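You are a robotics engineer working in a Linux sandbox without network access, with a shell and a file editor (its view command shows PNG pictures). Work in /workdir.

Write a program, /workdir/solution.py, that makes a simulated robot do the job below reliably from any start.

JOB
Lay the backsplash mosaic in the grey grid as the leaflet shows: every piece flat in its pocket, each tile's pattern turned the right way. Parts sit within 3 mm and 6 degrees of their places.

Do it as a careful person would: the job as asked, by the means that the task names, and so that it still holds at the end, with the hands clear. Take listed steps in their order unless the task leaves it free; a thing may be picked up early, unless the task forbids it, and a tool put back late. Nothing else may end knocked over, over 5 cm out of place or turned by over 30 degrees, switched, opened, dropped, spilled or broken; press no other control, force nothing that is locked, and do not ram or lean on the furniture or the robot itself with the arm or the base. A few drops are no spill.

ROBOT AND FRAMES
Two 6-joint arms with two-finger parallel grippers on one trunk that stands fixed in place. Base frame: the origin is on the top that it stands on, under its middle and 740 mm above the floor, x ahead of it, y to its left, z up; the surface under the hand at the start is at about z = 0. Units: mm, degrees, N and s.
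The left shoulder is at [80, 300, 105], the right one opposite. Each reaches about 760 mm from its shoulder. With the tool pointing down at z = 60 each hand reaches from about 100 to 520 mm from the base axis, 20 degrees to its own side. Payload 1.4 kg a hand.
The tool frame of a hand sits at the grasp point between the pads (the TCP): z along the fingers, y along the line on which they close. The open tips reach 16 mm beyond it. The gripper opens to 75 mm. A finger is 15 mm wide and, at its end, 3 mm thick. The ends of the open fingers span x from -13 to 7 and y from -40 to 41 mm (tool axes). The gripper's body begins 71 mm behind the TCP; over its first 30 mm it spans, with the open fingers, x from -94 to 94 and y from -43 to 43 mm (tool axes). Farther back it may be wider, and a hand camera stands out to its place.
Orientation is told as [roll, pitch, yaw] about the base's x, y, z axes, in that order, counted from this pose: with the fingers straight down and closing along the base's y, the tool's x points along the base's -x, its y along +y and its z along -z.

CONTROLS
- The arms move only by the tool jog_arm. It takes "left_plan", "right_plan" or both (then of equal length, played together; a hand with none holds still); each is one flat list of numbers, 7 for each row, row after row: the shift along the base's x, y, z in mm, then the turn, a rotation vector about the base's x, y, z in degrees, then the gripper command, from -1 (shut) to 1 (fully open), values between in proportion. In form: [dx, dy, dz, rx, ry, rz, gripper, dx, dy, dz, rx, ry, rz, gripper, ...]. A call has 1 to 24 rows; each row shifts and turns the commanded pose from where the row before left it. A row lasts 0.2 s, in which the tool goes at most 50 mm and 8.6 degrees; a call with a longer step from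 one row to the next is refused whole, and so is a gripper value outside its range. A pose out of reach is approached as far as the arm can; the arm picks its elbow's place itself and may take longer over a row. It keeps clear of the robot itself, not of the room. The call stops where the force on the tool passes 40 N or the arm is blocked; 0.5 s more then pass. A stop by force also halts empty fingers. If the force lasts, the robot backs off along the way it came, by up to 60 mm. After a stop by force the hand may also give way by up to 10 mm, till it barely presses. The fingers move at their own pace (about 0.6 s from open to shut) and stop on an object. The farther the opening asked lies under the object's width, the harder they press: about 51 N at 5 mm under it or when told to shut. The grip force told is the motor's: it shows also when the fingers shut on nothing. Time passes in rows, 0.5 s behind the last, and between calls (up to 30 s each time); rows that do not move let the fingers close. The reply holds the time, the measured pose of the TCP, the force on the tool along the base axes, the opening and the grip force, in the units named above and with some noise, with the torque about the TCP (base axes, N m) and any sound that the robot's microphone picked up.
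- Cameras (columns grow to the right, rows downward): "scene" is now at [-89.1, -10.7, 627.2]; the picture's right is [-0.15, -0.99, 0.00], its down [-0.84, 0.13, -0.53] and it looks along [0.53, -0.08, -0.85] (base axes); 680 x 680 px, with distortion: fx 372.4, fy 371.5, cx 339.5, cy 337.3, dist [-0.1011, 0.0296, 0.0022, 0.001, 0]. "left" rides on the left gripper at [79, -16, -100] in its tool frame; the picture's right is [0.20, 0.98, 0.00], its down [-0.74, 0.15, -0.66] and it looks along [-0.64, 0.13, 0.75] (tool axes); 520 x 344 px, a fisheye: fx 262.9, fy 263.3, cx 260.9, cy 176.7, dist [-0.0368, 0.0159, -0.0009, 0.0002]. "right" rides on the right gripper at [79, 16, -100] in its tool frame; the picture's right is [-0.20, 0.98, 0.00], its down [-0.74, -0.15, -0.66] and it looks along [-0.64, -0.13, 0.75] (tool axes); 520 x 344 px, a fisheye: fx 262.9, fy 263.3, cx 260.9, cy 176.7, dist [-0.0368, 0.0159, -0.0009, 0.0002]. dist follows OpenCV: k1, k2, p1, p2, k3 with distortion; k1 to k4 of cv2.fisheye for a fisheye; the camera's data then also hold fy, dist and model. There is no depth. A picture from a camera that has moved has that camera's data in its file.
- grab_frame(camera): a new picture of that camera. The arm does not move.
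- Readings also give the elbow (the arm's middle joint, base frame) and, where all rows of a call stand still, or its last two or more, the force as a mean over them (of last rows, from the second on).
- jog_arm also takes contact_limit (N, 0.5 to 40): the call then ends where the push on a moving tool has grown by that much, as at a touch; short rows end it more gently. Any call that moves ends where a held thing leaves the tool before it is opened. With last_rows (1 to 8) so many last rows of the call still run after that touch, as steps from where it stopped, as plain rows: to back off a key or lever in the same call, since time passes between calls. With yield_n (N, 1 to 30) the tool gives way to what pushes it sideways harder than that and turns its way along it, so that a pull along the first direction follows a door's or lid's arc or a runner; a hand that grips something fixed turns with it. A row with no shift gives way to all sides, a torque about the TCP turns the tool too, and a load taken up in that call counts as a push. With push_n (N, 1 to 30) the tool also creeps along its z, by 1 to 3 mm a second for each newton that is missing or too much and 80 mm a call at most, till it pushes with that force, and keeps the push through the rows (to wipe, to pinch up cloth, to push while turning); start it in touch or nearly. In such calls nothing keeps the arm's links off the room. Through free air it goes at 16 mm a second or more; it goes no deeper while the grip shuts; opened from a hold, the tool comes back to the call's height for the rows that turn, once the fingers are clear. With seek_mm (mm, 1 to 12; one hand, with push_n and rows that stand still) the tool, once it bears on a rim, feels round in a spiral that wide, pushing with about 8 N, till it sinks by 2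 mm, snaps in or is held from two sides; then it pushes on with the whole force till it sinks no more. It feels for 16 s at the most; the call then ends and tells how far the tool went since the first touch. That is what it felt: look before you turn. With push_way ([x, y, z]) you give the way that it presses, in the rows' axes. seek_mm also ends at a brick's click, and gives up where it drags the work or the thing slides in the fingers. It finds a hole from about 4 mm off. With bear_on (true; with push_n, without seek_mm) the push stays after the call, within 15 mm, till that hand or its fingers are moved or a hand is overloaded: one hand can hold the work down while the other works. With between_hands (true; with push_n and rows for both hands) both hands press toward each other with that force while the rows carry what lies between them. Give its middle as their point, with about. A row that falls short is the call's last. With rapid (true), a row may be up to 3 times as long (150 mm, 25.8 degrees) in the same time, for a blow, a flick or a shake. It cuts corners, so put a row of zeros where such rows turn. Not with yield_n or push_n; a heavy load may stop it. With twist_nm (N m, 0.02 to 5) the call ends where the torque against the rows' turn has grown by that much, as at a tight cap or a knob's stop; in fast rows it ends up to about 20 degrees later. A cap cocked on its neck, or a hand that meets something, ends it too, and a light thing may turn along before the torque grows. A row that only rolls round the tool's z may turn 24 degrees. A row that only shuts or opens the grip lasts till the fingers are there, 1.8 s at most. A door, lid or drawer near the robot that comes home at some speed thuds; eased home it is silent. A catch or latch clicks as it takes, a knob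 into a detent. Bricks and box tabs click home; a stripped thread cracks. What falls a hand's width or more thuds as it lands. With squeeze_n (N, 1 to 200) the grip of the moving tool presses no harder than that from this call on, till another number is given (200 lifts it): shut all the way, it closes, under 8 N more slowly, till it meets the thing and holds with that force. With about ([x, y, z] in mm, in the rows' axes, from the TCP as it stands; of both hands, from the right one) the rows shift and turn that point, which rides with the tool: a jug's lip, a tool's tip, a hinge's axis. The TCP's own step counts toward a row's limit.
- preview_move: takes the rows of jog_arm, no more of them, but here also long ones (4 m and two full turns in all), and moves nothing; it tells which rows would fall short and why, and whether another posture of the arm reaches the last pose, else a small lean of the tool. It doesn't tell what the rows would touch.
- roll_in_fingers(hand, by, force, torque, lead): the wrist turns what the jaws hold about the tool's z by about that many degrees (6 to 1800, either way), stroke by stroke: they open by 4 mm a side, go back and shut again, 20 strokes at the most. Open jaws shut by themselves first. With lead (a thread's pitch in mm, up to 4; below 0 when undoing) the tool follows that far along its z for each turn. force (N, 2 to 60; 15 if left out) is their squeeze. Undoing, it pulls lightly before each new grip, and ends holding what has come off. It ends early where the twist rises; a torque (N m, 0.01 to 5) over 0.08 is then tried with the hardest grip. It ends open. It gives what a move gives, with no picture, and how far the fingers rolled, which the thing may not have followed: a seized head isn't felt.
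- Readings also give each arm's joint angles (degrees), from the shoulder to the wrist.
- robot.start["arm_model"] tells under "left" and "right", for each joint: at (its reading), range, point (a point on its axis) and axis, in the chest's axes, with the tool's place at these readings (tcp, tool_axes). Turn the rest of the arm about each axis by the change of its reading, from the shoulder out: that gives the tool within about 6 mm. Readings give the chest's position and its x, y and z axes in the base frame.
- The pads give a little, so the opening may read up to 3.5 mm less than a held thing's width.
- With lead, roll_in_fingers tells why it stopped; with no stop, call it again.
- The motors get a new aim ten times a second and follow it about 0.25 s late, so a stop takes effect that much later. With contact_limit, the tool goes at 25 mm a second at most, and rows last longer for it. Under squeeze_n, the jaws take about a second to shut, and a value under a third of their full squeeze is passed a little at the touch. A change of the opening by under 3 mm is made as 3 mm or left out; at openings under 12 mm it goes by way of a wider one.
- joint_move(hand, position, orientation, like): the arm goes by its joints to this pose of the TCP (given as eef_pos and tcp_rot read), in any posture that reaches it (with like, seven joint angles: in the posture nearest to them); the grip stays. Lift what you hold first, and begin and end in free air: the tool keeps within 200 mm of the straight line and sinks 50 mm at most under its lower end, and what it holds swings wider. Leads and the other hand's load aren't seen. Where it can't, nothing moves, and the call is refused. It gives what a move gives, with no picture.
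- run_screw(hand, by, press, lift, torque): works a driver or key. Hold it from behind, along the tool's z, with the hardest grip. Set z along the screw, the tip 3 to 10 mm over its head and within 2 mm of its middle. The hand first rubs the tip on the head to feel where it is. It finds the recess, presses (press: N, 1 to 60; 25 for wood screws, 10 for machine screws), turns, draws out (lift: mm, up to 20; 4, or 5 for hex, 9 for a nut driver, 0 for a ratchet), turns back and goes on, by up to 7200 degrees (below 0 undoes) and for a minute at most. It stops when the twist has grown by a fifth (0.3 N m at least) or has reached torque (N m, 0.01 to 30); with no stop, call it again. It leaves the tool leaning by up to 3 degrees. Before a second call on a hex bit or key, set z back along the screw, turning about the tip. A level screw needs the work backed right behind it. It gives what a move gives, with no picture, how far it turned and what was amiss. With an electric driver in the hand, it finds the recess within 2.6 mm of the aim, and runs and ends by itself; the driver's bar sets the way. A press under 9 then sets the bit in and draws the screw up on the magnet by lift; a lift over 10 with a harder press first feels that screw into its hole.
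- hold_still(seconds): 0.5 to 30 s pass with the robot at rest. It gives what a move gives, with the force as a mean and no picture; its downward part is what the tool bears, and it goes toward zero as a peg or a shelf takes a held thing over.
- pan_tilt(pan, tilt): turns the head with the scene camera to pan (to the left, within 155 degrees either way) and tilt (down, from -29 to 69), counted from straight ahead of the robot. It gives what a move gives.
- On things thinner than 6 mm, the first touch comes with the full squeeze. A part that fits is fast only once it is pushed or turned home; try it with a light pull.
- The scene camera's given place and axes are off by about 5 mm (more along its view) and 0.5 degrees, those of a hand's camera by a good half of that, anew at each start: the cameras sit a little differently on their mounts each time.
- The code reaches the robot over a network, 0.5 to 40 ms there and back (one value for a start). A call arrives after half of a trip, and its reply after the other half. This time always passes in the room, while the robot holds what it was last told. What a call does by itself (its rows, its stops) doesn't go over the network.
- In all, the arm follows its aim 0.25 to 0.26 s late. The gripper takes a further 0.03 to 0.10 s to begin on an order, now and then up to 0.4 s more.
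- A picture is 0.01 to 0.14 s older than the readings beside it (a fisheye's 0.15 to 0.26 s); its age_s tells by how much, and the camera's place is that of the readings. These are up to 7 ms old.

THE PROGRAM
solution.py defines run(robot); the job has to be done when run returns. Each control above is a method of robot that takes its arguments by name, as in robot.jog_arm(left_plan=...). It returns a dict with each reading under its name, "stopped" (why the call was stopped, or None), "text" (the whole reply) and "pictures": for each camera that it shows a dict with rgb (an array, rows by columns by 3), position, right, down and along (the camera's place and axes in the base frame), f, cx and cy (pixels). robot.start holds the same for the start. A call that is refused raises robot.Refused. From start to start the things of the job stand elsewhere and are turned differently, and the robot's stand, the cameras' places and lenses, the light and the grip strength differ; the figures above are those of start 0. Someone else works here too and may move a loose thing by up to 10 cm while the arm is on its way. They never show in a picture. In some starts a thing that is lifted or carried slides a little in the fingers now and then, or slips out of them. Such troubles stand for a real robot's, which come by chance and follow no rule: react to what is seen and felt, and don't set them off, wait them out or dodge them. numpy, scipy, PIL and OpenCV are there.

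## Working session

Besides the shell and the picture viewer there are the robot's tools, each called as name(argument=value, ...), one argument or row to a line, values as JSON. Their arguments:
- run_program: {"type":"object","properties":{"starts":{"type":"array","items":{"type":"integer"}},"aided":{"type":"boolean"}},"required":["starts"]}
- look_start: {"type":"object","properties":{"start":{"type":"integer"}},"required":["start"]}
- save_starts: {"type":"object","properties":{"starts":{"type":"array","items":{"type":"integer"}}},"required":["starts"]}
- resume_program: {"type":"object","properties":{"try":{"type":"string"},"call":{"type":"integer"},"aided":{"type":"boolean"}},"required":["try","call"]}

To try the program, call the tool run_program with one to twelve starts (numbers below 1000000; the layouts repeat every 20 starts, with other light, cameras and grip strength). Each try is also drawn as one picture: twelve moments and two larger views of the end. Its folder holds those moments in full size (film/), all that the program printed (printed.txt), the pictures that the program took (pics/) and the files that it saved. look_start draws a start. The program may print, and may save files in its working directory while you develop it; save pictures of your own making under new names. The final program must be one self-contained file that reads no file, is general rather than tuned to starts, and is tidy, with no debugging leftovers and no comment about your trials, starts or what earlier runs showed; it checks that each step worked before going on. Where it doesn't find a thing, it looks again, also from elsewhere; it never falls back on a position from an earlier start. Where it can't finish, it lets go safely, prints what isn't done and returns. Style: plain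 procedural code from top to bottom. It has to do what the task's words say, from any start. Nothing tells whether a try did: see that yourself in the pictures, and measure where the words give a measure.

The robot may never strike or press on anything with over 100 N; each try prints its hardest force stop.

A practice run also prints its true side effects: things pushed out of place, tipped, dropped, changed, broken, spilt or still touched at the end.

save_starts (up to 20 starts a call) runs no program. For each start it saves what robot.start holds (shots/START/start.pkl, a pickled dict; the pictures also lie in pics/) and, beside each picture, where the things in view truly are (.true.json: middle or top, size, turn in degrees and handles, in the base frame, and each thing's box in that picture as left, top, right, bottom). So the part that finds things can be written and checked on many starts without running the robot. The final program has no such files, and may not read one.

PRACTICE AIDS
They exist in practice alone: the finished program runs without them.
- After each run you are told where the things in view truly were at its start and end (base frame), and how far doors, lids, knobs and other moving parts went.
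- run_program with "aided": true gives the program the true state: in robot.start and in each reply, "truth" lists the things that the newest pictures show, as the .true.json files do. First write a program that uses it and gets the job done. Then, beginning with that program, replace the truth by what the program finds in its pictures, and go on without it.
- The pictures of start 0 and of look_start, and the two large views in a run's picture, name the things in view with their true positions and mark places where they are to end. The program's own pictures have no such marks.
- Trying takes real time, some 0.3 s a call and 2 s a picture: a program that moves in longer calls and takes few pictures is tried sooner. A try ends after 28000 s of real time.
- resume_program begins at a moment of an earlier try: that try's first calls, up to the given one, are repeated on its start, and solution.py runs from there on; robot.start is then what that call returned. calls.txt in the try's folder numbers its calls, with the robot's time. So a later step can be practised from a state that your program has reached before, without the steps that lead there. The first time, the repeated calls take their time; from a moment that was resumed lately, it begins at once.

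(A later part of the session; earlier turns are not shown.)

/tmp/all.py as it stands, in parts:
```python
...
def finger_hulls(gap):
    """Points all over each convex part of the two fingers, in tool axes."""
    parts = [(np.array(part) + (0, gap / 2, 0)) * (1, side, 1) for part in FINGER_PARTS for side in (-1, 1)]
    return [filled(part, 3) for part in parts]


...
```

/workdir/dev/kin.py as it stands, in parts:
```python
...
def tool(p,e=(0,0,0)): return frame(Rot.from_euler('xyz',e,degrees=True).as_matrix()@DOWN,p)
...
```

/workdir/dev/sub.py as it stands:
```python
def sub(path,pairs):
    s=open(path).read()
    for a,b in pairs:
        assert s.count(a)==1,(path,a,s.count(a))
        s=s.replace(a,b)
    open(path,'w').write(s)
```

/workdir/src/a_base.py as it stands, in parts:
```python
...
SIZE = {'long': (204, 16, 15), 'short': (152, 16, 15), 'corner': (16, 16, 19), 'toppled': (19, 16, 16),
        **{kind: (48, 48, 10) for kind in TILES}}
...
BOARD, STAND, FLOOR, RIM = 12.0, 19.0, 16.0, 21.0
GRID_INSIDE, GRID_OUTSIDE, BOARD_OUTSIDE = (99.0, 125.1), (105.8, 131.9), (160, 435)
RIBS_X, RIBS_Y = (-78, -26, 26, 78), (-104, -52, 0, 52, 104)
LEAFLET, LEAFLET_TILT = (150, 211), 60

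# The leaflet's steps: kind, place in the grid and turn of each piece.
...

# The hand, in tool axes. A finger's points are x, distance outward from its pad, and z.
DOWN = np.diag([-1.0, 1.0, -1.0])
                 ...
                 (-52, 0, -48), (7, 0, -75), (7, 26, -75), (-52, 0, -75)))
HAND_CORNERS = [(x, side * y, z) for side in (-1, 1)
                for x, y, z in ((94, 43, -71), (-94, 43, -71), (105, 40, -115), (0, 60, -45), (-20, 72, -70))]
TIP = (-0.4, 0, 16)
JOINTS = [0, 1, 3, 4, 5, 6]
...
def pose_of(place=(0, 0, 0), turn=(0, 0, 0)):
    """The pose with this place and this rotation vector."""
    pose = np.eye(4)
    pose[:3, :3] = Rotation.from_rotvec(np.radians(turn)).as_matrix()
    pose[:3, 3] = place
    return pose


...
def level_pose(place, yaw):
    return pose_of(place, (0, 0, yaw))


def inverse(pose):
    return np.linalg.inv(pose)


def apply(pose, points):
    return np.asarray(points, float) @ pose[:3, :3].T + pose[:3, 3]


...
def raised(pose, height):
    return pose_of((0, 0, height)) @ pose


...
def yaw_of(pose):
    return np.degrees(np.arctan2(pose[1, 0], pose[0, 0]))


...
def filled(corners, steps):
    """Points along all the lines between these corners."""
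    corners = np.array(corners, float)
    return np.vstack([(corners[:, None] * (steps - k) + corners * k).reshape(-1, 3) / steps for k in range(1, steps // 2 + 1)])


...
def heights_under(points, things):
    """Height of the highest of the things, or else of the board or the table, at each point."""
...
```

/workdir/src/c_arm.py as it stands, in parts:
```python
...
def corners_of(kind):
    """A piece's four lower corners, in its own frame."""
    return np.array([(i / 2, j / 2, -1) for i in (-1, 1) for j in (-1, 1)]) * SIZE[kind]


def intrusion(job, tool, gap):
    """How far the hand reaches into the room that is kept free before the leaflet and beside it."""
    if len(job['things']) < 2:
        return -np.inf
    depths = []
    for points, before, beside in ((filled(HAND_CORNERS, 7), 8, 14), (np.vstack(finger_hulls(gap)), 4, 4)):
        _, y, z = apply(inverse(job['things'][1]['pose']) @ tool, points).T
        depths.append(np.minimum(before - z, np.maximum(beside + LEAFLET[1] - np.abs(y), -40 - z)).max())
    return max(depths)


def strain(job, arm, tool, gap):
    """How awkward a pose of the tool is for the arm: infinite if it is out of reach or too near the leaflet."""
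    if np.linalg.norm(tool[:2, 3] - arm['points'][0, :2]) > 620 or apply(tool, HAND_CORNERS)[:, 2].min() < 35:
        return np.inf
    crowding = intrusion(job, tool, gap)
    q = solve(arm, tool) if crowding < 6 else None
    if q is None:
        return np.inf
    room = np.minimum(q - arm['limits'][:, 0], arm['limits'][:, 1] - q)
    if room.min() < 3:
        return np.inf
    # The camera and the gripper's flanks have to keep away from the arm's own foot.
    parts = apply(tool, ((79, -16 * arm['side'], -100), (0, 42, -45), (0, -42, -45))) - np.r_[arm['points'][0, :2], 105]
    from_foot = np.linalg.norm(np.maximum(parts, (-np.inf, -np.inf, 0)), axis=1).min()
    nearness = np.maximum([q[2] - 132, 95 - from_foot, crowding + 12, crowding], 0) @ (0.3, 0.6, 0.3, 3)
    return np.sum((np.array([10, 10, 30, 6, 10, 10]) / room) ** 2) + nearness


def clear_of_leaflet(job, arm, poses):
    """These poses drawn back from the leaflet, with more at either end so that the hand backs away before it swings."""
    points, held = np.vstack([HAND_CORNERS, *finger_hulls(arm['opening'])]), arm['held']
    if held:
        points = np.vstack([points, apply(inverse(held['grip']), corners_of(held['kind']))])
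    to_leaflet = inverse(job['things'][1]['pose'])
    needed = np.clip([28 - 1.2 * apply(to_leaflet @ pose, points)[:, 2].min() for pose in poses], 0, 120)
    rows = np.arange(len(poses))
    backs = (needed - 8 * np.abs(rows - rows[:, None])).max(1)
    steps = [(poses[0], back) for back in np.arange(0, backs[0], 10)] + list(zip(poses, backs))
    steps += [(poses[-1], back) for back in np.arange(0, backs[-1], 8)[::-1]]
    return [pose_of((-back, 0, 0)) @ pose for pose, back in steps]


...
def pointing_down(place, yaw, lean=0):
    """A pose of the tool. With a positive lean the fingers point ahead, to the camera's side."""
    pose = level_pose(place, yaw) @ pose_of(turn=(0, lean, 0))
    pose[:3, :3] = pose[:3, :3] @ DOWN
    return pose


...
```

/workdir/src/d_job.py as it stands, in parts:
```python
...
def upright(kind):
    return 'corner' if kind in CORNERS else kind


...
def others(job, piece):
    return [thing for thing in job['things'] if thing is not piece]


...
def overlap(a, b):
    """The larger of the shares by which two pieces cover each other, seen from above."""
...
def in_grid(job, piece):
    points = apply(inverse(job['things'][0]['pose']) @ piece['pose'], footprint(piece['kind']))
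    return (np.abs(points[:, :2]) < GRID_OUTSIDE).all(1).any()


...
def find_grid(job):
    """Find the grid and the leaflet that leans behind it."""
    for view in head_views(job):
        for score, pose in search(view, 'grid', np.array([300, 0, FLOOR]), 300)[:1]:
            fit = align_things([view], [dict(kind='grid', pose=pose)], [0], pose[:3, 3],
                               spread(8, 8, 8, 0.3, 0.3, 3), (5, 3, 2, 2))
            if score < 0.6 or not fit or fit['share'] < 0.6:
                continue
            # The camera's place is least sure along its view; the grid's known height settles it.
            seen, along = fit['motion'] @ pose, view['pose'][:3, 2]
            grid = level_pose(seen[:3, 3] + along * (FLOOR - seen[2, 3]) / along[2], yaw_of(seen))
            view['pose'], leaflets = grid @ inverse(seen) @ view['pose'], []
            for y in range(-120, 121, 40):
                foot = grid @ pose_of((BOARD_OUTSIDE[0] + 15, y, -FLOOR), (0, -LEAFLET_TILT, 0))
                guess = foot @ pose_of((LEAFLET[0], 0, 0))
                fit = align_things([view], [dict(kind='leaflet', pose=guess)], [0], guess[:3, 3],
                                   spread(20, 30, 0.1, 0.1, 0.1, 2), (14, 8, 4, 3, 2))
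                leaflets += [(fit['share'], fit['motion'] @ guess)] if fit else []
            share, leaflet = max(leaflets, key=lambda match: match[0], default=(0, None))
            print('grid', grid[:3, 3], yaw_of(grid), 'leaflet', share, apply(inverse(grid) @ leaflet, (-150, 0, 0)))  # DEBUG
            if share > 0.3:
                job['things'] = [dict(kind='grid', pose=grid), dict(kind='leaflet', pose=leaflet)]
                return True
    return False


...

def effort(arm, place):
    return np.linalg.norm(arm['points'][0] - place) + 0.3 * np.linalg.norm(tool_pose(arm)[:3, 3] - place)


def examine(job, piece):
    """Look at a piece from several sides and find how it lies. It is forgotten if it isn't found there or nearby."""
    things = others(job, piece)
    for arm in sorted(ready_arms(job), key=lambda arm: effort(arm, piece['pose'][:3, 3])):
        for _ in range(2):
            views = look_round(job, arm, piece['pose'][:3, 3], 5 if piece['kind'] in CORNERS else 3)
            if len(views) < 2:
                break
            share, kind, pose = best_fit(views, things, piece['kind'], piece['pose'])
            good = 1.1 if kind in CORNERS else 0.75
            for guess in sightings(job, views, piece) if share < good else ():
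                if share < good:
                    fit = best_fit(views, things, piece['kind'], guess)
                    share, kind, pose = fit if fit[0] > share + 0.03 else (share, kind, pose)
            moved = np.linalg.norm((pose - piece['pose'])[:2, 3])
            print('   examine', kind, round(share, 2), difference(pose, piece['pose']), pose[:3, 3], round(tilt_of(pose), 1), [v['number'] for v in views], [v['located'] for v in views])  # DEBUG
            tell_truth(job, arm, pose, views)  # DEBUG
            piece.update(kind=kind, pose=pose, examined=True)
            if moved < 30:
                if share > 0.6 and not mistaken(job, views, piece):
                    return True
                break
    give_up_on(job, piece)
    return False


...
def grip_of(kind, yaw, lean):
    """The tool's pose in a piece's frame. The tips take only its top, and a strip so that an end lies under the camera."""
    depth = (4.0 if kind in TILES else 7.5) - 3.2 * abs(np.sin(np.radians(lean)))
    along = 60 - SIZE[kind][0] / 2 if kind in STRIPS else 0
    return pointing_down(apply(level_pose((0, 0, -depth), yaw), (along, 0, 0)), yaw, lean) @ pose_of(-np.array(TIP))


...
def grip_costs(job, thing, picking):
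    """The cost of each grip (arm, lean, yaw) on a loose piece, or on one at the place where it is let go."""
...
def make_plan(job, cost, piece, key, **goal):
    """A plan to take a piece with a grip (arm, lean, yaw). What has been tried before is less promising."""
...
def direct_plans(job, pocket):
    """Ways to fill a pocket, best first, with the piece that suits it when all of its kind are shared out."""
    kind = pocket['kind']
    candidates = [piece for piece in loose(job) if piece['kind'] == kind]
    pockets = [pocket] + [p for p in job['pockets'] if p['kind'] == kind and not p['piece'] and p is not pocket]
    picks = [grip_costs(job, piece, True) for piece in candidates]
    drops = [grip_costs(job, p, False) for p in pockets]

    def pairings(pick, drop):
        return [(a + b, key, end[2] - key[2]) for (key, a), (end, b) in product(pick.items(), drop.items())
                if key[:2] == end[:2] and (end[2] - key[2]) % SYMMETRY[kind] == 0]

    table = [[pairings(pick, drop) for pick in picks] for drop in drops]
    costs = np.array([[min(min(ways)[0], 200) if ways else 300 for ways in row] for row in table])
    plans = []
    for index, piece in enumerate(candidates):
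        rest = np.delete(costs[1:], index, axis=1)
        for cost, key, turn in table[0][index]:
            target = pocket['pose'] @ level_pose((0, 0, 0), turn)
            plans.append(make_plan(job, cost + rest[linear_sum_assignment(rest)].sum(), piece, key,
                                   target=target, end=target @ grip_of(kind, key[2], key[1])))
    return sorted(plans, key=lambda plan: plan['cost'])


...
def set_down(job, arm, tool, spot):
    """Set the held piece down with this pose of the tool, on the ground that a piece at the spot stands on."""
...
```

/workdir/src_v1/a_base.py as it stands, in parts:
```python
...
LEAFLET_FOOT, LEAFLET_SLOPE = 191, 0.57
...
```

```bash
cd /workdir && sed -n 381,720p src/d_job.py; cat dev/debug_head.py; cat dev/build.py
```

```text
            plans.append(make_plan(job, cost + rest[linear_sum_assignment(rest)].sum(), piece, key,
                                   target=target, end=target @ grip_of(kind, key[2], key[1])))
    return sorted(plans, key=lambda plan: plan['cost'])


def relay_plans(job, piece):
    """Ways to set a piece down where one of its size has lain, best first.

    A toppled piece is taken with the hand leaning one way and let go with it leaning the other, so that it tips upright.
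    """
    kind, picks, plans = upright(piece['kind']), grip_costs(job, piece, True), []
    spots = [dict(kind=kind, pose=spot['pose']) for spot in job['spots'] if SIZE[spot['kind']] == SIZE[kind]]
    if kind != piece['kind'] and not in_grid(job, piece):
        spots.append(dict(kind=kind, pose=raised(piece['pose'], SIZE[kind][2] - SIZE['toppled'][2])))
    spots = [spot for spot in spots if not any(overlap(spot, p) for p in others(job, piece)[2:])]
    for spot in sorted(spots, key=lambda spot: np.linalg.norm((spot['pose'] - piece['pose'])[:2, 3]))[:4]:
        for (key, a), ((name, lean, yaw), b) in product(picks.items(), grip_costs(job, spot, False).items()):
            if key[0] == name and (key[1] == lean if kind == piece['kind'] else abs(key[1] - lean) == 60):
                plans.append(make_plan(job, a + b, piece, key, target=None, spot=spot['pose'],
                                       end=spot['pose'] @ grip_of(kind, yaw, lean)))
    return sorted(plans, key=lambda plan: plan['cost'])


def allowed(job, plan):
    """Ask the robot whether it can stand at the plan's poses without meeting itself."""
    arm = plan['arm']
    make_room(job, arm)
    for pose in (approach(job, plan['piece'], plan['grip'])[2], plan['end']):
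        above, down = solve(arm, raised(pose, HOVER)), solve(arm, pose)
        keys = list(np.linspace(arm['aim'], above, 13)[1:]) + [down]
        try:
            text = job['robot'].preview_move(**rows_through(arm, keys)[0])['text']
        except job['robot'].Refused:
            return False
        if 'fall short' in text:
            print('   preview', plan['tag'], text[:200])  # DEBUG
            return False
    return True


def choose_plan(job, pocket):
    """The best thing to do next for a pocket, or None. Pieces that lie in the grid or on others are taken first."""
    def in_the_way(piece):
        return in_grid(job, piece) or any(overlap(piece, p) > 0.1 for p in loose(job) if p is not piece)

    candidates = [piece for piece in loose(job) if overlap(piece, pocket) > 0.1]
    candidates = candidates or list(filter(in_the_way, loose(job, pocket['kind']))) or loose(job, pocket['kind'])
    plans = [plan for plan in direct_plans(job, pocket) if any(plan['piece'] is piece for piece in candidates)]
    for piece in [None] + candidates:
        for plan in (relay_plans(job, piece) if piece else plans)[:20]:
            if allowed(job, plan):
                return plan
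    return None


# ---------------------------------------------------------------- handling a piece

def holds(arm, piece):
    return -3.8 < arm['gap'] - SIZE[piece['kind']][1] < 1


def standing_on(piece, tool, level):
    """This pose of the tool, raised or lowered so that its load comes down to this level."""
    return raised(tool, level - apply(tool @ inverse(piece['grip']), corners_of(piece['kind']))[:, 2].min())


def vantage(job, arm, kind, tool, height):
    """A pose above a grip from which the camera, which sits off to one side, sees both sides of the piece alike."""
    aside, half = arm['mount'][1, 3], SIZE[kind][1] / 2 - 8
    above, gap = raised(tool, height), wide(job, kind, tool)
    shifted = above @ pose_of((0, np.clip(aside, -half, half) - aside, 0))
    return shifted if strain(job, arm, shifted, gap) < strain(job, arm, above, gap) + 6 else above


def pick(job, arm, piece, grip):
    """Take a piece and lift it. False if it wasn't where it was thought to be, or didn't come along."""
    kind, was, things = piece['kind'], piece['pose'], others(job, piece)
    tool = tool_on(piece, grip)
    rise(job, arm, CARRY + 25)
    anchor(job, arm)
    if not move(job, arm, vantage(job, arm, kind, tool, max(HOVER, CARRY + 30 - tool[2, 3])), wide(job, kind, tool), 1):
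        return False
    if not piece['examined'] and not locate(job, look(job, arm), piece):
        return False
    change = difference(piece['pose'], was)
    cost, _, tool = approach(job, piece, grip)
    if np.linalg.norm(change[:2]) > 25 or abs(change[5]) > 25 or cost + strain(job, arm, tool, SIZE[kind][1] + 14) == np.inf:
        return False
    gap = wide(job, kind, tool)
    height = 14 + max(0, -finger_room(tool, SIZE[kind][1], gap + 24, things) - 9)
    if not move(job, arm, vantage(job, arm, kind, tool, height), gap, 2):
        return False
    doubt = 0.3 if piece['examined'] and in_grid(job, piece) else 1
    pose, share = refine([look(job, arm)], things, kind, piece['pose'], doubt ** 2 * spread(2, 2, 1 if kind in TILES else 0.2, 0.5, 0.5, 2), (6 * doubt + 0.5, 3, 2, 2))
    print('   close', round(share, 2), difference(pose, piece['pose']), pose[:3, 3], round(tilt_of(pose), 1))  # DEBUG
    if share < 0.5:
        return False
    piece['pose'] = pose
    cost, opening, tool = approach(job, piece, grip)
    if cost == np.inf or not (move(job, arm, raised(tool, 13), opening) and settle(job, arm, tool, 0.6)):
        return False
    set_fingers(job, arm, 0)
    if not holds(arm, piece):
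        print('   empty', arm['gap'])  # DEBUG
        set_fingers(job, arm, opening)
        return False
    if not piece['tried'] and not in_grid(job, piece) and tilt_of(pose) < 3:
        job['spots'].append(dict(kind=kind, pose=level_pose(pose[:3, 3], yaw_of(pose))))
    # The pads centre and square the piece; along them it stays as it lay.
    off = difference(inverse(tool_pose(arm)) @ pose, inverse(grip))
    in_hand = motion_about(inverse(grip)[:3, 3], off * (1, 0, 1, 0, 1, 0)) @ inverse(grip)
    arm['held'], piece['grip'], piece['taken'], piece['source'] = piece, inverse(in_hand), inverse(in_hand), pose
    return move(job, arm, standing_on(piece, tool_pose(arm), max(CARRY, pose[2, 3] + 3)))


def see_in_hand(job, arm, view, anew=False):
    """Measure how the held piece sits between the fingers. False if it is gone or can't be made out.

    Anew, it is also looked for where it would be after sliding.
    """
    piece, tool = arm['held'], tool_pose(arm)
    if not holds(arm, piece):
        return False
    axes, was = np.kron(np.eye(2), tool[:3, :3]), inverse(piece['taken'])

    def fit(slide, sigmas, reaches):
        guess = tool @ motion_about(np.array(TIP), np.array([slide[0], 0, slide[1], 0, slide[2], 0])) @ was
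        return refine([view], others(job, piece), piece['kind'], guess, axes @ sigmas @ axes.T, reaches)

    if piece['kind'] in CORNERS:
        # Little shows of a black piece between black fingers, so only a clearly better fit counts.
        pose, share = fit((0, 0, 0), spread(1.5, 0.3, 0.2, 0.5, 1, 0.3), ()) if anew else (None, 0)
        if anew: print('   hand', round(share, 2), round(fit((0, 0, 0), spread(0.2, 0.3, 0.2, 0.5, 1, 0.3), ())[1], 2), difference(inverse(tool) @ pose, was), 'gap', arm['gap'])  # DEBUG
        if share > 0.55 and share > fit((0, 0, 0), spread(0.2, 0.3, 0.2, 0.5, 1, 0.3), ())[1] + 0.1:
            piece['pose'], piece['grip'] = pose, inverse(pose) @ tool
        return True
    depth = (1.2 if anew else 0.6) if piece['kind'] in TILES else 0.2
    pose, share = fit((0, 0, 0), spread(1.5, 0.3, depth, 0.5, 1, 0.3), (6, 4, 2, 2))
    print('   hand', anew, round(share, 2), difference(inverse(tool) @ pose, was), 'gap', arm['gap'])  # DEBUG
    if anew and share < 0.75:
        fits = [fit(slide, spread(3, 0.3, 2, 0.5, 6, 0.3), (8, 6, 4, 2, 2)) for slide in product((0, -6, 6), (0, 4), (0, -12, 12))]
        pose, share = max(fits + [(pose, share + 0.15)], key=lambda fitted: fitted[1])
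        print('   slid?', round(share, 2), difference(inverse(tool) @ pose, was))  # DEBUG
    # A share of nought means that no edge stands out against this background, which tells nothing new.
    if share > 0.55:
        piece['pose'], piece['grip'] = pose, inverse(pose) @ tool
        piece['taken'] = piece['grip'] if anew else piece['taken']
    return share > 0.55 or share == 0


def miss_of(kind, pose, target):
    """How far a piece's lower corners lie from their places in the pocket: along it, across it and above it."""
    return apply(inverse(target) @ turned_towards(pose, target, SYMMETRY[kind]), corners_of(kind)) - corners_of(kind)


def play_used(kind, pose, target):
    """The share of the pocket's play that a piece at this pose takes up."""
    play = (1.4, 1.4) if kind in TILES else (1.4, 2.2) if kind in STRIPS else (2.2, 2.2)
    return np.max(np.abs(miss_of(kind, pose, target)[:, :2]) / play)


def lower(job, arm, target):
    """Bring the held piece down to just over its pocket, steering by the camera. False if that couldn't be done."""
    piece = arm['held']
    kind = piece['kind']
    if not (move(job, arm, raised(target @ piece['grip'], max(15, SIZE[kind][2] + 2)), rest=2) and see_in_hand(job, arm, look(job, arm))):
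        return False
    for attempt in range(6):
        height = max(5, release_height(job, piece, target @ piece['grip']))
        if not settle(job, arm, raised(target @ piece['grip'], height), 0.45 if kind in TILES else 0.55):
            return False
        view = look(job, arm)
        if not (see_in_hand(job, arm, view) and view['located']):
            return False
        miss = miss_of(kind, piece['pose'], target); print('   servo', miss[:, :2].mean(0), np.abs(miss[:, :2]).max(0), miss[:, 2], round(height, 1))  # DEBUG
        if play_used(kind, piece['pose'], target) < 0.5 + 0.07 * attempt:
            return True
        # Down here, between its neighbours, a piece has no room for a large correction.
        if np.abs(miss_of(kind, piece['pose'], target)[:, :2]).max() > 3:
            return False
    return False


def let_go(job, arm, air):
    piece, arm['held'] = arm['held'], None
    set_fingers(job, arm, SIZE[piece['kind']][1] + air)


def place(job, arm, target):
    """Carry the held piece over its pocket, lower it and let go. False if that couldn't be done."""
    piece = arm['held']
    true_target, target = target, target @ pose_of(OFFSETS.pop(0)) if OFFSETS else target  # DEBUG
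    for attempt in range(3):
        rise(job, arm, standing_on(piece, tool_pose(arm), CARRY)[2, 3])
        if attempt:
            anchor(job, arm)
        if not (holds(arm, piece) and move(job, arm, standing_on(piece, target @ piece['grip'], CARRY), rest=2)):
            return False
        seen = see_in_hand(job, arm, look(job, arm), True)
        if seen and strain(job, arm, target @ piece['grip'], arm['gap']) < np.inf and lower(job, arm, target):
            let_go(job, arm, 4)
            piece['pose'] = target
            piece['pose'] = true_target  # DEBUG
            return True
    return False


def set_down(job, arm, tool, spot):
    """Set the held piece down with this pose of the tool, on the ground that a piece at the spot stands on."""
    piece = arm['held']
    ground = apply(spot, corners_of(upright(piece['kind'])))[:, 2].min()
    for pose, level in ((tool_pose(arm), CARRY), (tool, CARRY), (tool, ground + 8), (tool, ground + 1)):
        if not (holds(arm, piece) and move(job, arm, standing_on(piece, pose, level), rest=1)):
            break
    if holds(arm, piece):
        let_go(job, arm, 8)
        piece.update(kind=upright(piece['kind']), pose=spot @ level_pose((0, 0, 0), yaw_of(inverse(spot) @ piece['pose'])))


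def carry_out(job, plan):
    """Move a piece as planned. However that goes, the hand ends empty, and the piece's pose is the best guess."""
    arm, piece = plan['arm'], plan['piece']
    picked = pick(job, arm, piece, plan['grip'])
    picked = picked and drop_test(job, arm, plan)  # DEBUG
    if picked and plan['target'] is None:
        set_down(job, arm, plan['end'], plan['spot'])
    elif picked:
        place(job, arm, plan['target'])
    if arm['held'] and holds(arm, piece):
        print('   PUT BACK')  # DEBUG
        set_down(job, arm, piece['source'] @ piece['grip'], piece['source'])
    if arm['held']:
        print('   FALLEN', piece['pose'][:3, 3], arm['gap'])  # DEBUG
        arm['held'] = None
        piece['pose'] = level_pose(np.r_[piece['pose'][:2, 3], STAND + SIZE[piece['kind']][2]], yaw_of(piece['pose']))
    piece['tried'].append(plan['key'])


def lies_in(piece, pocket):
    """Whether a piece lies flat in a pocket, turned the right way."""
    kind = pocket['kind']
    miss = miss_of(kind, piece['pose'], pocket['pose']); print('   SEAT', piece['kind'], round(play_used(kind, piece['pose'], pocket['pose']), 2), miss[:, :2].mean(0), miss[:, 2])  # DEBUG
    return (piece['kind'] == kind and play_used(kind, piece['pose'], pocket['pose']) < 1.6
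            and np.abs(miss_of(kind, piece['pose'], pocket['pose'])[:, 2]).max() < 1.8)


def rub_home(job, plan, radius):
    """Press the fingertips on a tile that rides on a rib, and slide it in circles until it drops in."""
    arm, grip, target = plan['arm'], plan['grip'], plan['target']
    touch = target @ pose_of(-apply(grip, TIP) * (0, 0, 1) + (0, 0, 6.5 * np.hypot(grip[2, 0], grip[2, 1]))) @ grip
    off = (plan['piece']['pose'] - target)[:3, 3]
    make_room(job, arm)
    if not (move(job, arm, raised(touch, 30), 22) and move(job, arm, raised(pose_of(off) @ touch, 7), rest=2)):
        return
    first = np.arctan2(-off[1], -off[0])
    shifts = [off + (0, 0, 2), off, off - (0, 0, 2), (0, 0, off[2] - 2)]
    shifts += [(size * np.cos(first + angle), size * np.sin(first + angle), z) for angle, size, z in zip(
        np.linspace(0, 4 * np.pi, 17), radius * np.minimum(np.linspace(2, 0, 17), 1), np.linspace(off[2] - 2, -1.5, 17))]
    aims = [solve(arm, pose_of(shift) @ touch, arm['q']) for shift in shifts]
    if all(aim is not None for aim in aims):
        jog(job, arm, [aim + 0.5 * arm['bias'] for aim in aims], 1)
        print('   rubbed', difference(tool_pose(arm), touch), arm['force'])  # DEBUG


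def fill(job, pocket):
    """One attempt to fill a pocket."""
    kind = pocket['kind']
    if missing(job, kind):
        survey(job, [kind])
    # From afar, a corner piece that stands can't be told from one that lies on its side.
    for piece in loose(job, kind):
        if kind in CORNERS and not piece['examined']:
            examine(job, piece)
    plan = choose_plan(job, pocket)
    if plan:
        print(pocket['name'], plan['tag'], 'relay' * (plan['target'] is None), plan['piece']['pose'][:2, 3].round(), 't', job['time'], '#', job['shots'])  # DEBUG
        carry_out(job, plan)
        pocket['plan'] = pocket['plan'] if plan['target'] is None else plan
    else:
        print('NO PLAN', pocket['name'])  # DEBUG
    for piece in [plan['piece']] if plan else loose(job, kind):
        for radius in (5, 6.5, 8, None):
            if not examine(job, piece):
                break
            if lies_in(piece, pocket):
                flat = level_pose(np.r_[piece['pose'][:2, 3], pocket['pose'][2, 3]], yaw_of(piece['pose']))
                piece['pose'], piece['pocket'], pocket['piece'] = flat, pocket, piece
                return
            if not (radius and kind in TILES and pocket['plan'] and play_used(kind, piece['pose'], pocket['pose']) < 6):
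                break
            rub_home(job, dict(pocket['plan'], piece=piece), radius)


def verify(job):
    """Look the mosaic over, and strike off the pieces that don't lie in their pockets after all."""
    views = [look(job, arm) for arm in ready_arms(job) for _ in tour(job, arm, 3)]
    for pocket in (pocket for pocket in job['pockets'] if pocket['piece']):
        piece = pocket['piece']
        pose, share = refine(views, others(job, piece), piece['kind'], piece['pose'], spread(2, 2, 2, 3, 3, 3), (4, 3, 2, 2))
        print('verify', pocket['name'], round(share, 2))  # DEBUG
        if share < 0.7 or not lies_in(dict(piece, pose=pose), pocket):
            piece['pocket'] = pocket['piece'] = None
            if examine(job, piece) and lies_in(piece, pocket):
                piece['pocket'], pocket['piece'] = pocket, piece


def run(robot):
    job = dict(robot=robot, arms=[make_arm(robot.start, name) for name in ('left', 'right')],
               things=[], doubts=[], spots=[])
    begin_notes(job)  # DEBUG
    if not find_grid(job):
        print('Not done: the grid was not found.')
        return
    grid = job['things'][0]['pose']
    job['pockets'] = [dict(kind=kind, name=f'{kind} piece at ({x}, {y})', piece=None, plan=None,
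                           pose=grid @ level_pose((x, y, SIZE[kind][2]), yaw))
                      for step in STEPS for kind, x, y, yaw in step]
    survey(job, SIZE)
    setup_test(job)  # DEBUG
    for arm in job['arms']:
        arm['ready'] = calibrate(job, arm) or calibrate(job, arm)
    for _ in range(2):
        for pocket in job['pockets']:
            if SKIP([p is pocket for p in job['pockets']].index(True)): continue  # DEBUG
            for _ in range(7):
                if _ >= ATTEMPTS: break  # DEBUG
                if not pocket['piece']:
                    fill(job, pocket)
        verify(job)
        if all(pocket['piece'] for pocket in job['pockets']):
            break
        if all(p['piece'] or SKIP(i) for i, p in enumerate(job['pockets'])): break  # DEBUG
    make_room(job, None)
    for pocket in job['pockets']:
        if not pocket['piece']:
            print(f"Not done: the {pocket['name']} of the grid isn't laid.")

import pickle, sys, time, traceback
np.set_printoptions(precision=2, suppress=True, linewidth=190)
NOTES, JOGS, JOB, ATTEMPTS = [], [], {}, 7
def setup_test(job):
    pass
def begin_notes(job):
    JOB['job'] = job; job['time'] = 0
def drop_test(job, arm, plan):
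    share = DROPS.pop(0) if DROPS else None
    if share is None:
        return True
    path = route(job, arm, standing_on(plan['piece'], plan['end'], CARRY)); n = min(len(path) - 1, max(1, int(share * len(path))))
    print('   TEST DROP', share)
    jog(job, arm, path[:n], 0); arm['opening'] = SIZE[plan['piece']['kind']][1] + 12; jog(job, arm, path[n:n + 3], 0)
    set_fingers(job, arm, 0); set_fingers(job, arm, 0)
    return False
def note(tag, view, fit, job=None, arm=None, start=None):
    views = [{k: v for k, v in view.items() if k not in ('rgb', 'image', 'clear')} for view in (view if isinstance(view, list) else [view])]
    view = views[0]
    rec = dict(tag=tag, view=view, views=views, fit=fit, start=start, caller=sys._getframe(2).f_code.co_name)
    if job:
        rec['things'] = [dict(kind=t['kind'], pose=t['pose'], pocket=bool(t.get('pocket'))) for t in job['things']]
    if arm:
        rec['arm'] = {k: v for k, v in arm.items() if k in ('name', 'q', 'play', 'gap', 'mount', 'errors')}
    if fit:
        rec['fit'] = dict(fit, edges={k: v.astype(np.float32) for k, v in fit['edges'].items() if k in ('pixels', 'normal', 'offset', 'rest', 'strength', 'view', 'trust')})
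    NOTES.append(rec)
    if tag in ('grid', 'mount', 'head'):
        print('     #%d' % view.get('number', -1), tag, fit and (round(float(fit['share']), 2), fit['count']), fit and fit['x'])
def note_jog(arm, before, part, reply, arrived):
    arm['force'] = reply[arm['name'] + '_ft_force']; JOB['job']['time'] = reply['time_s']
    JOGS.append(dict(arm=arm['name'], before=before, aim0=arm['aim'], aims=np.array(part), q=arm['q'], gap=arm['gap'], opening=arm['opening'], force=arm['force'], t=reply['time_s'], held=bool(arm['held']), stopped=reply['stopped']))
    if not arrived:
        print('   STOP', str(reply['stopped'])[:90], [l[:150] for l in reply['text'].splitlines() if 'out of reach' in l], part[-1] - arm['q'], tool_pose(arm)[:3, 3], arm['gap'], arm['force'])
    for line in reply['text'].splitlines():
        if 'sound' in line.lower() or 'heard' in line.lower():
            print('   SOUND', line[:200])
def note_settle(arm, q, way, error):
    JOGS[-1].update(goal=q, way=way, error=error, bias=arm['bias'])
    print('      settle', error, arm['bias'])
_run = run
_print = print
LOG = open('log.txt', 'w')
def print(*a):
    _print(*a, file=LOG, flush=True)
def run(robot):
    t = time.time(); c = time.process_time()
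    try:
        _run(robot)
    except SystemExit:
        pass
    except Exception:
        print(traceback.format_exc()); _print(traceback.format_exc()[-600:])
    _print('real', round(time.time() - t), 'cpu', round(time.process_time() - c), 'empty', [i for i, p in enumerate(JOB['job'].get('pockets', [])) if not p['piece'] and not SKIP(i)])
    pickle.dump(NOTES, open('notes.pkl', 'wb')); pickle.dump(JOGS, open('jogs.pkl', 'wb'))
def note_corner(kind, views, things, start, result):
    note(kind, views, None, dict(things=things), start=start); NOTES[-1].update(result=result, caller=sys._getframe(2).f_code.co_name)
    return result
def tell_truth(job, arm, pose, views):
    if not job.get('truth'):
        return
    def near(truth):
        truth = truth['things'] if isinstance(truth, dict) else truth
        return [t for t in truth if np.linalg.norm(np.array(t.get('centre', (0, 0, 0)))[:2] - pose[:2, 3]) < 22]
    seen = [t for v in views for t in near(v['truth'])][-1:]
    if not seen:
        job['robot'].pan_tilt(pan=150, tilt=-20); job['robot'].hold_still(seconds=0.5)
        for camera in ('scene', 'left' if arm['name'] == 'right' else 'right'):
            job['truth'] = job['robot'].grab_frame(camera=camera).get('truth'); job['shots'] += 1
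        seen = near(job['truth'])
    for t in seen:
        print('   TRUTH', *[v for k, v in t.items() if k not in ('box', 'size')])
import glob,sys,re
src=''.join(open(f).read() for f in sorted(glob.glob('/workdir/src/[a-y]_*.py')))
if sys.argv[1]=='clean':
    src=''.join(l for l in src.splitlines(True) if '# DEBUG' not in l)
else:
    src+=open('/workdir/dev/debug_head.py').read()+'SKIP=lambda i:False\nOFFSETS=[]\nDROPS=[]\n'+'\n'.join(sys.argv[2:])+'\n'
compile(src,'x','exec');open('/workdir/solution.py','w').write(src)
```

View /workdir/pics/a.png

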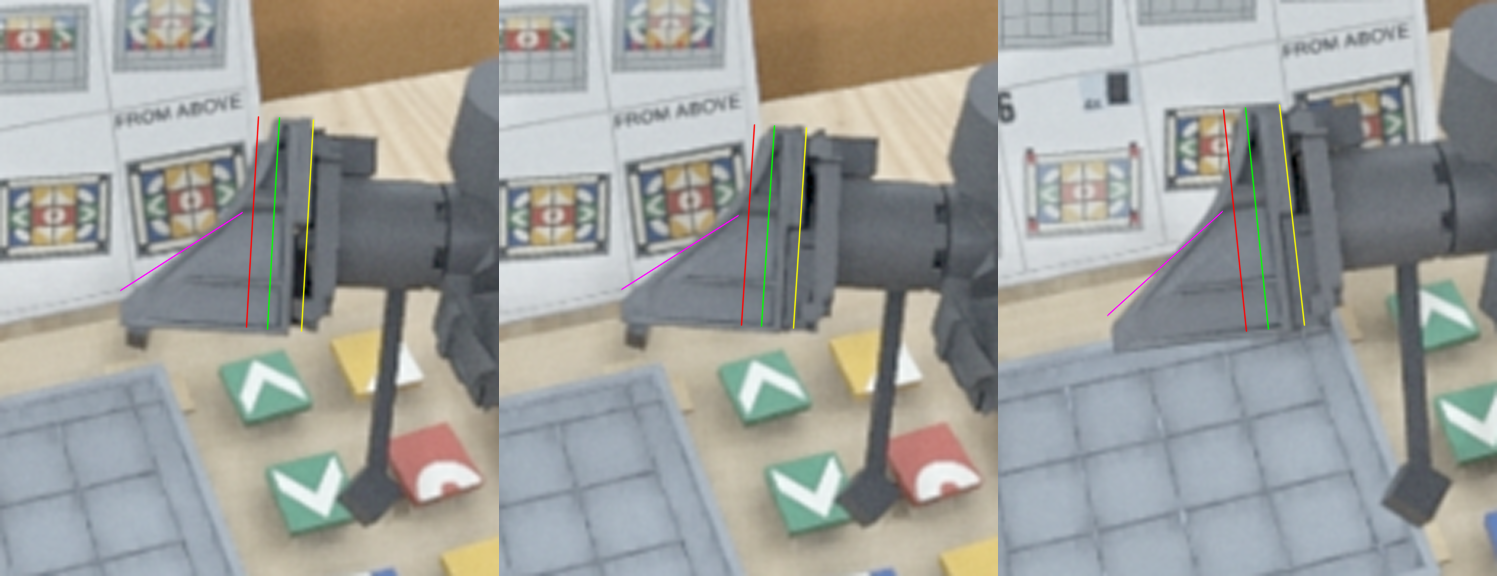

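```bash
cd /workdir && cat dev/t7b.py dev/z5.py dev/z6.py dev/z2.py dev/sub.py dev/brief.sh; ls runs | tail -30
```

```text
import sys;sys.path.insert(0,'dev')
from t6 import *
for s in map(int,sys.argv[1:]):
    job=setup(s);out=[];G=job['things'][0]['pose']
    for i,p in enumerate(job['pockets']):
        if not loose(job,p['kind']):out.append('none');continue
        pl=direct_plans(job,p)
        if not pl:out.append('NOPLAN '+p['kind']+str([apply(inverse(G),x['pose'][:3,3])[:2].round() for x in loose(job,p['kind'])]));continue
        pl=pl[0];pc=pl['piece'];t=pc['pose']@pl['grip'];k=pc['kind']
        w=[max(intrusion(job,raised(T,h),g) for h,g in((0,30),(14,wide(job,k,T)),(45,wide(job,k,T)))) for T in(t,pl['end'])]
        if i>11 or max(w)>-5:out.append('%s%d:%.0f(%.0f,%.0f)'%(pl['tag'][0][0],pl['tag'][1],pl['tag'][3],max(w[0],-20),max(w[1],-20)))
        pc['pose']=pl['target'];pc['pocket']=p;p['piece']=pc
    print(s,' '.join(out).replace('-20','.'),flush=True)
import sys;sys.path.insert(0,'dev')
from show import *
def rebuild(run,n):
    N=load(run);g=[r for r in N if r['tag']=='grid' and r['view']['number']<=n]
    st=pickle.load(open('shots/%d/start.pkl'%(int(run.split('start')[1])%20),'rb'))
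    job=dict(arms=[make_arm(st,x) for x in('left','right')],doubts=[],spots=[],things=[dict(t,tried=[],examined=True,pocket=t['pocket'] or None) for t in g[-1]['things']])
    for a in job['arms']:
        e=[r for r in g if r['arm']['name']==a['name']][-1]['arm'];set_errors(a,e['errors']);a.update(ready=True,q=e['q'],mount=e['mount'])
    return job
if __name__=='__main__':
    job=rebuild('runs/016_start10',80);print(job['arms'][0]['limits'].T)
    p=[t for t in job['things'] if t['kind']=='toppled'][0];print(p['pose'],yaw_of(p['pose']),apply(inverse(job['things'][1]['pose']),p['pose'][:3,3]))
    print(grip_costs(job,p,True))
    for yaw,lean in product((0,180),(-30,-14,0,14,30)):
        T=tool_on(p,grip_of('toppled',yaw,lean));a=job['arms'][0];q=solve(a,T)
        print(yaw,lean,[round(intrusion(job,raised(T,h),g)) for h,g in((0,30),(14,62),(45,62))],q,round(apply(T,HAND_CORNERS)[:,2].min()))
import sys;sys.path.insert(0,'dev')
from z5 import *
job=rebuild('runs/016_start10',80)
p=[t for t in job['things'] if t['kind']=='toppled'][0]
job['spots']=[dict(kind='corner',pose=level_pose(x,y)) for x,y in(((468,15,31),-7),((431,-460,31),5),((451,-357,31),12))]
print(grip_costs(job,p,True));print([(x['tag'],x['spot'][:3,3]) for x in relay_plans(job,p)])
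# route fidelity on random station pairs
rng=np.random.default_rng(0);t=time.time();worst=[]
for k in range(150):
    arm=job['arms'][k%2];place=np.array([rng.uniform(200,520),rng.uniform(-200,450)*arm['side'],66])
    P=[pointing_down(place+np.r_[rng.uniform(-40,0),0,0],rng.uniform(-150,150),rng.choice([0,-15,15,-30,30])) for _ in range(12)]
    P=[x for x in P if strain(job,arm,x,75)<16 and intrusion(job,x,75)<-8]
    if len(P)<2:continue
    arm['q']=solve(arm,P[0]);path=route(job,arm,P[1]);T=[true_chain(arm,q)[0] for q in path]
    worst.append((min(x[2,3] for x in T),max(intrusion(job,x,75) for x in T),np.abs(np.diff([arm['q']]+path,axis=0)).max(),len(path)))
w=np.array(worst);print(len(w),time.time()-t);print(np.percentile(w,[0,5,50,95,100],axis=0))
import sys;sys.path.insert(0,'dev')
from show import *
for run in sys.argv[1:]:
    N=load(run);last={}
    for r in N:
        for v in r['views']:
            T=v.get('truth') or []
            T=T['things'] if isinstance(T,dict) else T
            for t in T:
                if 'corner' in t['name'] or 'shirt' in t['name']:continue
                key=next((k for k in last if k[0]==t['name'] and np.hypot(k[1]-t['centre'][0],k[2]-t['centre'][1])<20),(t['name'],*t['centre'][:2]))
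                now=(t['centre'],t.get('yaw'))
                if key in last and last[key][0]!=now and v['number']>last[key][1]:print(run,last[key],now,v['number'])
                if key not in last or v['number']>last[key][1]:last[key]=(now,v['number'])
def sub(path,pairs):
    s=open(path).read()
    for a,b in pairs:
        assert s.count(a)==1,(path,a,s.count(a))
        s=s.replace(a,b)
    open(path,'w').write(s)
#!/bin/bash
# brief.sh run [from-pattern] [n]
grep -v "settle\|  #[0-9]\|survey" $1/log.txt | sed -n "/${2:-grid}/,\$p" | sed 's/np.float64//g; s/  */ /g; s/True/T/g; s/False/F/g' | cut -c1-${4:-150} | head -${3:-80}
009_start21
009_start22
009_start23
009_start24
009_start30
010_start0
011_start21
011_start22
011_start23
011_start30
012_start21
012_start25
012_start40
012_start43
013_start0
014_start26
014_start29
014_start31
014_start32
015_start0
016_start0
016_start10
016_start2
016_start3
017_start0
017_start10
017_start17
017_start3
018_start0
019_start0
```

```bash
cd /workdir && cp -r src src_v6 && cat > /tmp/e1.py <<'EOF'
import sys;sys.path.insert(0,'dev')
from sub import sub
sub('src/a_base.py',[
("LEAFLET, LEAFLET_TILT = (150, 211), 60\n","LEAFLET, LEAFLET_TILT, LEAFLET_FOOT = (150, 211), 60, 4.7\n"),
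("""HAND_CORNERS = [(x, side * y, z) for side in (-1, 1)
                for x, y, z in ((94, 43, -71), (-94, 43, -71), (105, 40, -115), (0, 60, -45), (-20, 72, -70))]
""","""FINGER_SLIDE = ((7, 26, -48), (-94, 26, -54), (-94, 26, -75), (-20, 35, -70))
HAND_BODY = ((20, 43, -71), (-94, 43, -71), (-94, 43, -101), (100, 32, -83), (100, 32, -115))
"""),
("# The hand, in tool axes. A finger's points are x, distance outward from its pad, and z.","# The hand, in tool axes. The points of a finger and its slide are x, distance outward from its pad, and z."),
])
sub('src/c_arm.py',[
('''def intrusion(job, tool, gap):''','''def hand_points(gap):
    """Points all over the fingers' slides, the gripper's body and the camera, in tool axes."""
    parts = (np.array(FINGER_SLIDE) + (0, gap / 2, 0), np.array(HAND_BODY))
    return np.vstack([filled(np.vstack([part, part * (1, -1, 1)]), 7) for part in parts])


def intrusion(job, tool, gap):'''),
("((filled(HAND_CORNERS, 7), 8, 14), (np.vstack(finger_hulls(gap)), 4, 4))","((hand_points(gap), 8, 10), (np.vstack(finger_hulls(gap)), 6, 6))"),
('''    """How awkward a pose of the tool is for the arm: infinite if it is out of reach or too near the leaflet."""
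    if np.linalg.norm(tool[:2, 3] - arm['points'][0, :2]) > 620 or apply(tool, HAND_CORNERS)[:, 2].min() < 35:
        return np.inf
''','''    """How awkward a pose of the tool is for the arm: infinite if it is out of reach or the hand has no room."""
    if np.linalg.norm(tool[:2, 3] - arm['points'][0, :2]) > 620:
        return np.inf
    low = apply(tool, hand_points(gap))
    low = low[low[:, 2] < 50]
    if len(low) and np.min(low[:, 2] - heights_under(low, job['things'])) < 6:
        return np.inf
'''),
("np.vstack([HAND_CORNERS, *finger_hulls(arm['opening'])]), arm['held']","np.vstack([hand_points(arm['opening']), *finger_hulls(arm['opening'])]), arm['held']"),
("With a positive lean the fingers point ahead, to the camera's side.","With a positive lean the fingers point to the camera's side."),
])
sub('src/d_job.py',[
("pose_of((BOARD_OUTSIDE[0] + 15, y, -FLOOR), (0, -LEAFLET_TILT, 0))","pose_of((BOARD_OUTSIDE[0] + 18, y, LEAFLET_FOOT - FLOOR), (0, -LEAFLET_TILT, 0))"),
('''def effort(arm, place):''','''def top_first(job, piece, pose):
    """A toppled piece's new pose, with x pointing to its top. A piece tips over the way it moves, or off the board."""
    grid = job['things'][0]['pose']
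    place, inner = apply(inverse(grid), pose[:3, 3])[:2], np.array(BOARD_OUTSIDE) - 10
    way = grid[:3, :2] @ (place - np.clip(place, -inner, inner))
    if piece['kind'] == 'toppled' and piece['examined']:
        way = piece['pose'][:3, 0]
    elif not way.any():
        way = (pose - piece['pose'])[:3, 3]
    return pose @ level_pose((0, 0, 0), 180 * (pose[:3, 0] @ way < 0))


def effort(arm, place):'''),
("            piece.update(kind=kind, pose=pose, examined=True)\n","            piece.update(kind=kind, pose=top_first(job, piece, pose) if kind == 'toppled' else pose, examined=True)\n"),
('''def relay_plans(job, piece):
    """Ways to set a piece down where one of its size has lain, best first.

    A toppled piece is taken with the hand leaning one way and let go with it leaning the other, so that it tips upright.
    """
    kind, picks, plans = upright(piece['kind']), grip_costs(job, piece, True), []
    spots = [dict(kind=kind, pose=spot['pose']) for spot in job['spots'] if SIZE[spot['kind']] == SIZE[kind]]
    if kind != piece['kind'] and not in_grid(job, piece):
        spots.append(dict(kind=kind, pose=raised(piece['pose'], SIZE[kind][2] - SIZE['toppled'][2])))
    spots = [spot for spot in spots if not any(overlap(spot, p) for p in others(job, piece)[2:])]
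    for spot in sorted(spots, key=lambda spot: np.linalg.norm((spot['pose'] - piece['pose'])[:2, 3]))[:4]:
        for (key, a), ((name, lean, yaw), b) in product(picks.items(), grip_costs(job, spot, False).items()):
            if key[0] == name and (key[1] == lean if kind == piece['kind'] else abs(key[1] - lean) == 60):
                plans.append(make_plan(job, a + b, piece, key, target=None, spot=spot['pose'],
                                       end=spot['pose'] @ grip_of(kind, yaw, lean)))
    return sorted(plans, key=lambda plan: plan['cost'])
''','''def free_spots(job, piece):
    """The nearest free places where a piece of this size has lain, as such a piece would stand there."""
    kind = upright(piece['kind'])
    known = job['spots'] + [piece] * (piece['kind'] == 'toppled' and not in_grid(job, piece))
    spots = [dict(kind=kind, pose=raised(spot['pose'], SIZE[kind][2] - SIZE[spot['kind']][2]))
             for spot in known if SIZE[upright(spot['kind'])] == SIZE[kind]]
    spots = [spot for spot in spots if not any(overlap(spot, p) for p in others(job, piece)[2:])]
    return sorted(spots, key=lambda spot: np.linalg.norm((spot['pose'] - piece['pose'])[:2, 3]))[:5]


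def tipping(costs):
    """Those of the grips on a toppled piece with which the hand leans far over its top."""
    return {key: cost for key, cost in costs.items() if grip_of('toppled', key[2], key[1])[0, 2] < -0.45}


def relay_plans(job, piece):
    """Ways to set a piece down at a free spot, best first.

    A toppled piece is taken with the hand leaning over its top and let go with it leaning the other way, so that it
    tips upright. Where the hand can't lean so, the piece is first laid down turned another way.
    """
    picks, ways, toppled = grip_costs(job, piece, True), [], piece['kind'] == 'toppled'
    for spot in free_spots(job, piece):
        pairs = product((tipping(picks) if toppled else picks).items(), grip_costs(job, spot, False).items())
        ways += [(a + b, key, spot, end) for (key, a), (end, b) in pairs
                 if end[:2] == (key[0], -key[1] if toppled else key[1])]
        for turn in (0, 90, 180, 270) if toppled else ():
            lying = dict(kind='toppled', pose=spot['pose'] @ level_pose((0, 0, SIZE['toppled'][2] - SIZE['corner'][2]), turn))
            drops = grip_costs(job, lying, False)
            onward = 12 + min(tipping(drops).values(), default=np.inf)
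            ways += [(picks[key] + drops[key] + onward, key, lying, key) for key in drops if key in picks and onward < np.inf]
    return [make_plan(job, cost, piece, key, target=None, spot=spot, end=spot['pose'] @ grip_of(spot['kind'], end[2], end[1]))
            for cost, key, spot, end in ways]
'''),
("    return sorted(plans, key=lambda plan: plan['cost'])\n\n\ndef free_spots","    return plans\n\n\ndef free_spots"),
("Ways to fill a pocket, best first, with","Ways to fill a pocket, with"),
("Ways to set a piece down at a free spot, best first.","Ways to set a piece down at a free spot."),
("        for plan in (relay_plans(job, piece) if piece else plans)[:20]:","        for plan in sorted(relay_plans(job, piece) if piece else plans, key=lambda plan: plan['cost'])[:20]:"),
('''    """Set the held piece down with this pose of the tool, on the ground that a piece at the spot stands on."""
    piece = arm['held']
    ground = apply(spot, corners_of(upright(piece['kind'])))[:, 2].min()
''','''    """Set the held piece down with this pose of the tool, so that it comes to lie as the spot tells."""
    piece = arm['held']
    ground = apply(spot['pose'], corners_of(spot['kind']))[:, 2].min()
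'''),
("        piece.update(kind=upright(piece['kind']), pose=spot @ level_pose((0, 0, 0), yaw_of(inverse(spot) @ piece['pose'])))",
 "        turn = yaw_of(inverse(spot['pose']) @ piece['pose'])\n        piece.update(kind=spot['kind'], pose=spot['pose'] @ level_pose((0, 0, 0), turn))"),
("set_down(job, arm, piece['source'] @ piece['grip'], piece['source'])","set_down(job, arm, piece['source'] @ piece['grip'], dict(kind=piece['kind'], pose=piece['source']))"),
])
EOF
python3 /tmp/e1.py && cat dev/t6.py dev/show.py | head -90; sed -i 's/pl=direct_plans(job,p)$/pl=sorted(direct_plans(job,p),key=lambda x:x["cost"])/' dev/t7b.py; python3 dev/build.py debug
```

```text
import sys;sys.path.insert(0,'dev')
import lib
from lib import *
import builtins
def setup(s,quiet=True):
    st=pickle.load(open(f'shots/{s}/start.pkl','rb'))
    job=dict(arms=[make_arm(st,n) for n in('left','right')],things=[],doubts=[],spots=[])
    def hv(job):
        view=view_of(st['pictures']['scene'])
        if job['things']:
            fit = align_things([view], job['things'], landmarks(job), view['pose'][:3, 3],spread(6, 6, 6, 0.6, 0.6, 0.6), (8, 5, 3, 2));view['pose'] = inverse(fit['motion']) @ view['pose']
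        yield view
    lib.head_views=hv
    if quiet:lib.print=lambda *a:0
    assert find_grid(job);grid=job['things'][0]['pose']
    job['pockets']=[dict(kind=kind,name=f'{kind} piece at ({x}, {y})',piece=None,pose=grid@level_pose((x,y,SIZE[kind][2]),yaw)) for step in STEPS for kind,x,y,yaw in step]
    collect(job,next(hv(job)))
    for a in job['arms']:a['ready']=True
    return job
if __name__=='__main__':
  for s in map(int,sys.argv[1:]):
    t=time.time();job=setup(s);t1=time.time();out=[];G=job['things'][0]['pose']
    for p in job['pockets']:
        if not loose(job,p['kind']):out.append('none');continue
        pl=direct_plans(job,p)
        if not pl:out.append('NOPLAN '+p['kind']+str([apply(inverse(G),x['pose'][:3,3])[:2].round() for x in loose(job,p['kind'])]));continue
        pl=pl[0];out.append('%s%d:%.0f'%(pl['tag'][0][0],pl['tag'][1],pl['tag'][3]));pc=pl['piece'];pc['pose']=pl['target'];pc['pocket']=p;p['piece']=pc
    print(s,round(t1-t),round(time.time()-t1),' '.join(out))
import sys;sys.path.insert(0,'dev')
from lib import *
def load(run):return pickle.load(open(f'{run}/notes.pkl','rb'))
def picfile(run,n):
    return sorted((f for f in glob.glob(f'{run}/pics/*.png') if not f.split('/')[-1].startswith('000')),key=lambda f:int(f.split('/')[-1].split('_')[0]))[n-1]
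def getview(run,rec):
    v=dict(rec['view']);v['rgb']=cv2.imread(picfile(run,v['number']))[...,::-1].copy();v['image']=v['rgb'].astype(np.float32);v['clear']=np.ones(v['rgb'].shape[:2],np.uint8);return v
if __name__=='__main__':
    run=sys.argv[1];N=load(run);sc=float(sys.argv[2]);ims=[]
    for a in sys.argv[3:]:
        n=int(a.rstrip('r'));R=[r for r in N if r['view'].get('number')==n]
        rgb=cv2.imread(picfile(run,n))[...,::-1].copy()
        im=overlay(dict(rgb=rgb),[] if a.endswith('r') else [r['fit'] for r in R],sc)
        if rgb.shape[0]==344:im=im[:int(250*sc)]
        cv2.putText(im,a,(5,20),0,0.7,(255,0,255),2);ims.append(im)
    c=1 if len(ims)==1 or sc>1.7 else 2 if sc>1 or len(ims)<5 else 3
    while len(ims)%c:ims.append(ims[0]*0)
    cv2.imwrite('pics/a.png',np.vstack([np.hstack(ims[i:i+c]) for i in range(0,len(ims),c)])[...,::-1])
```

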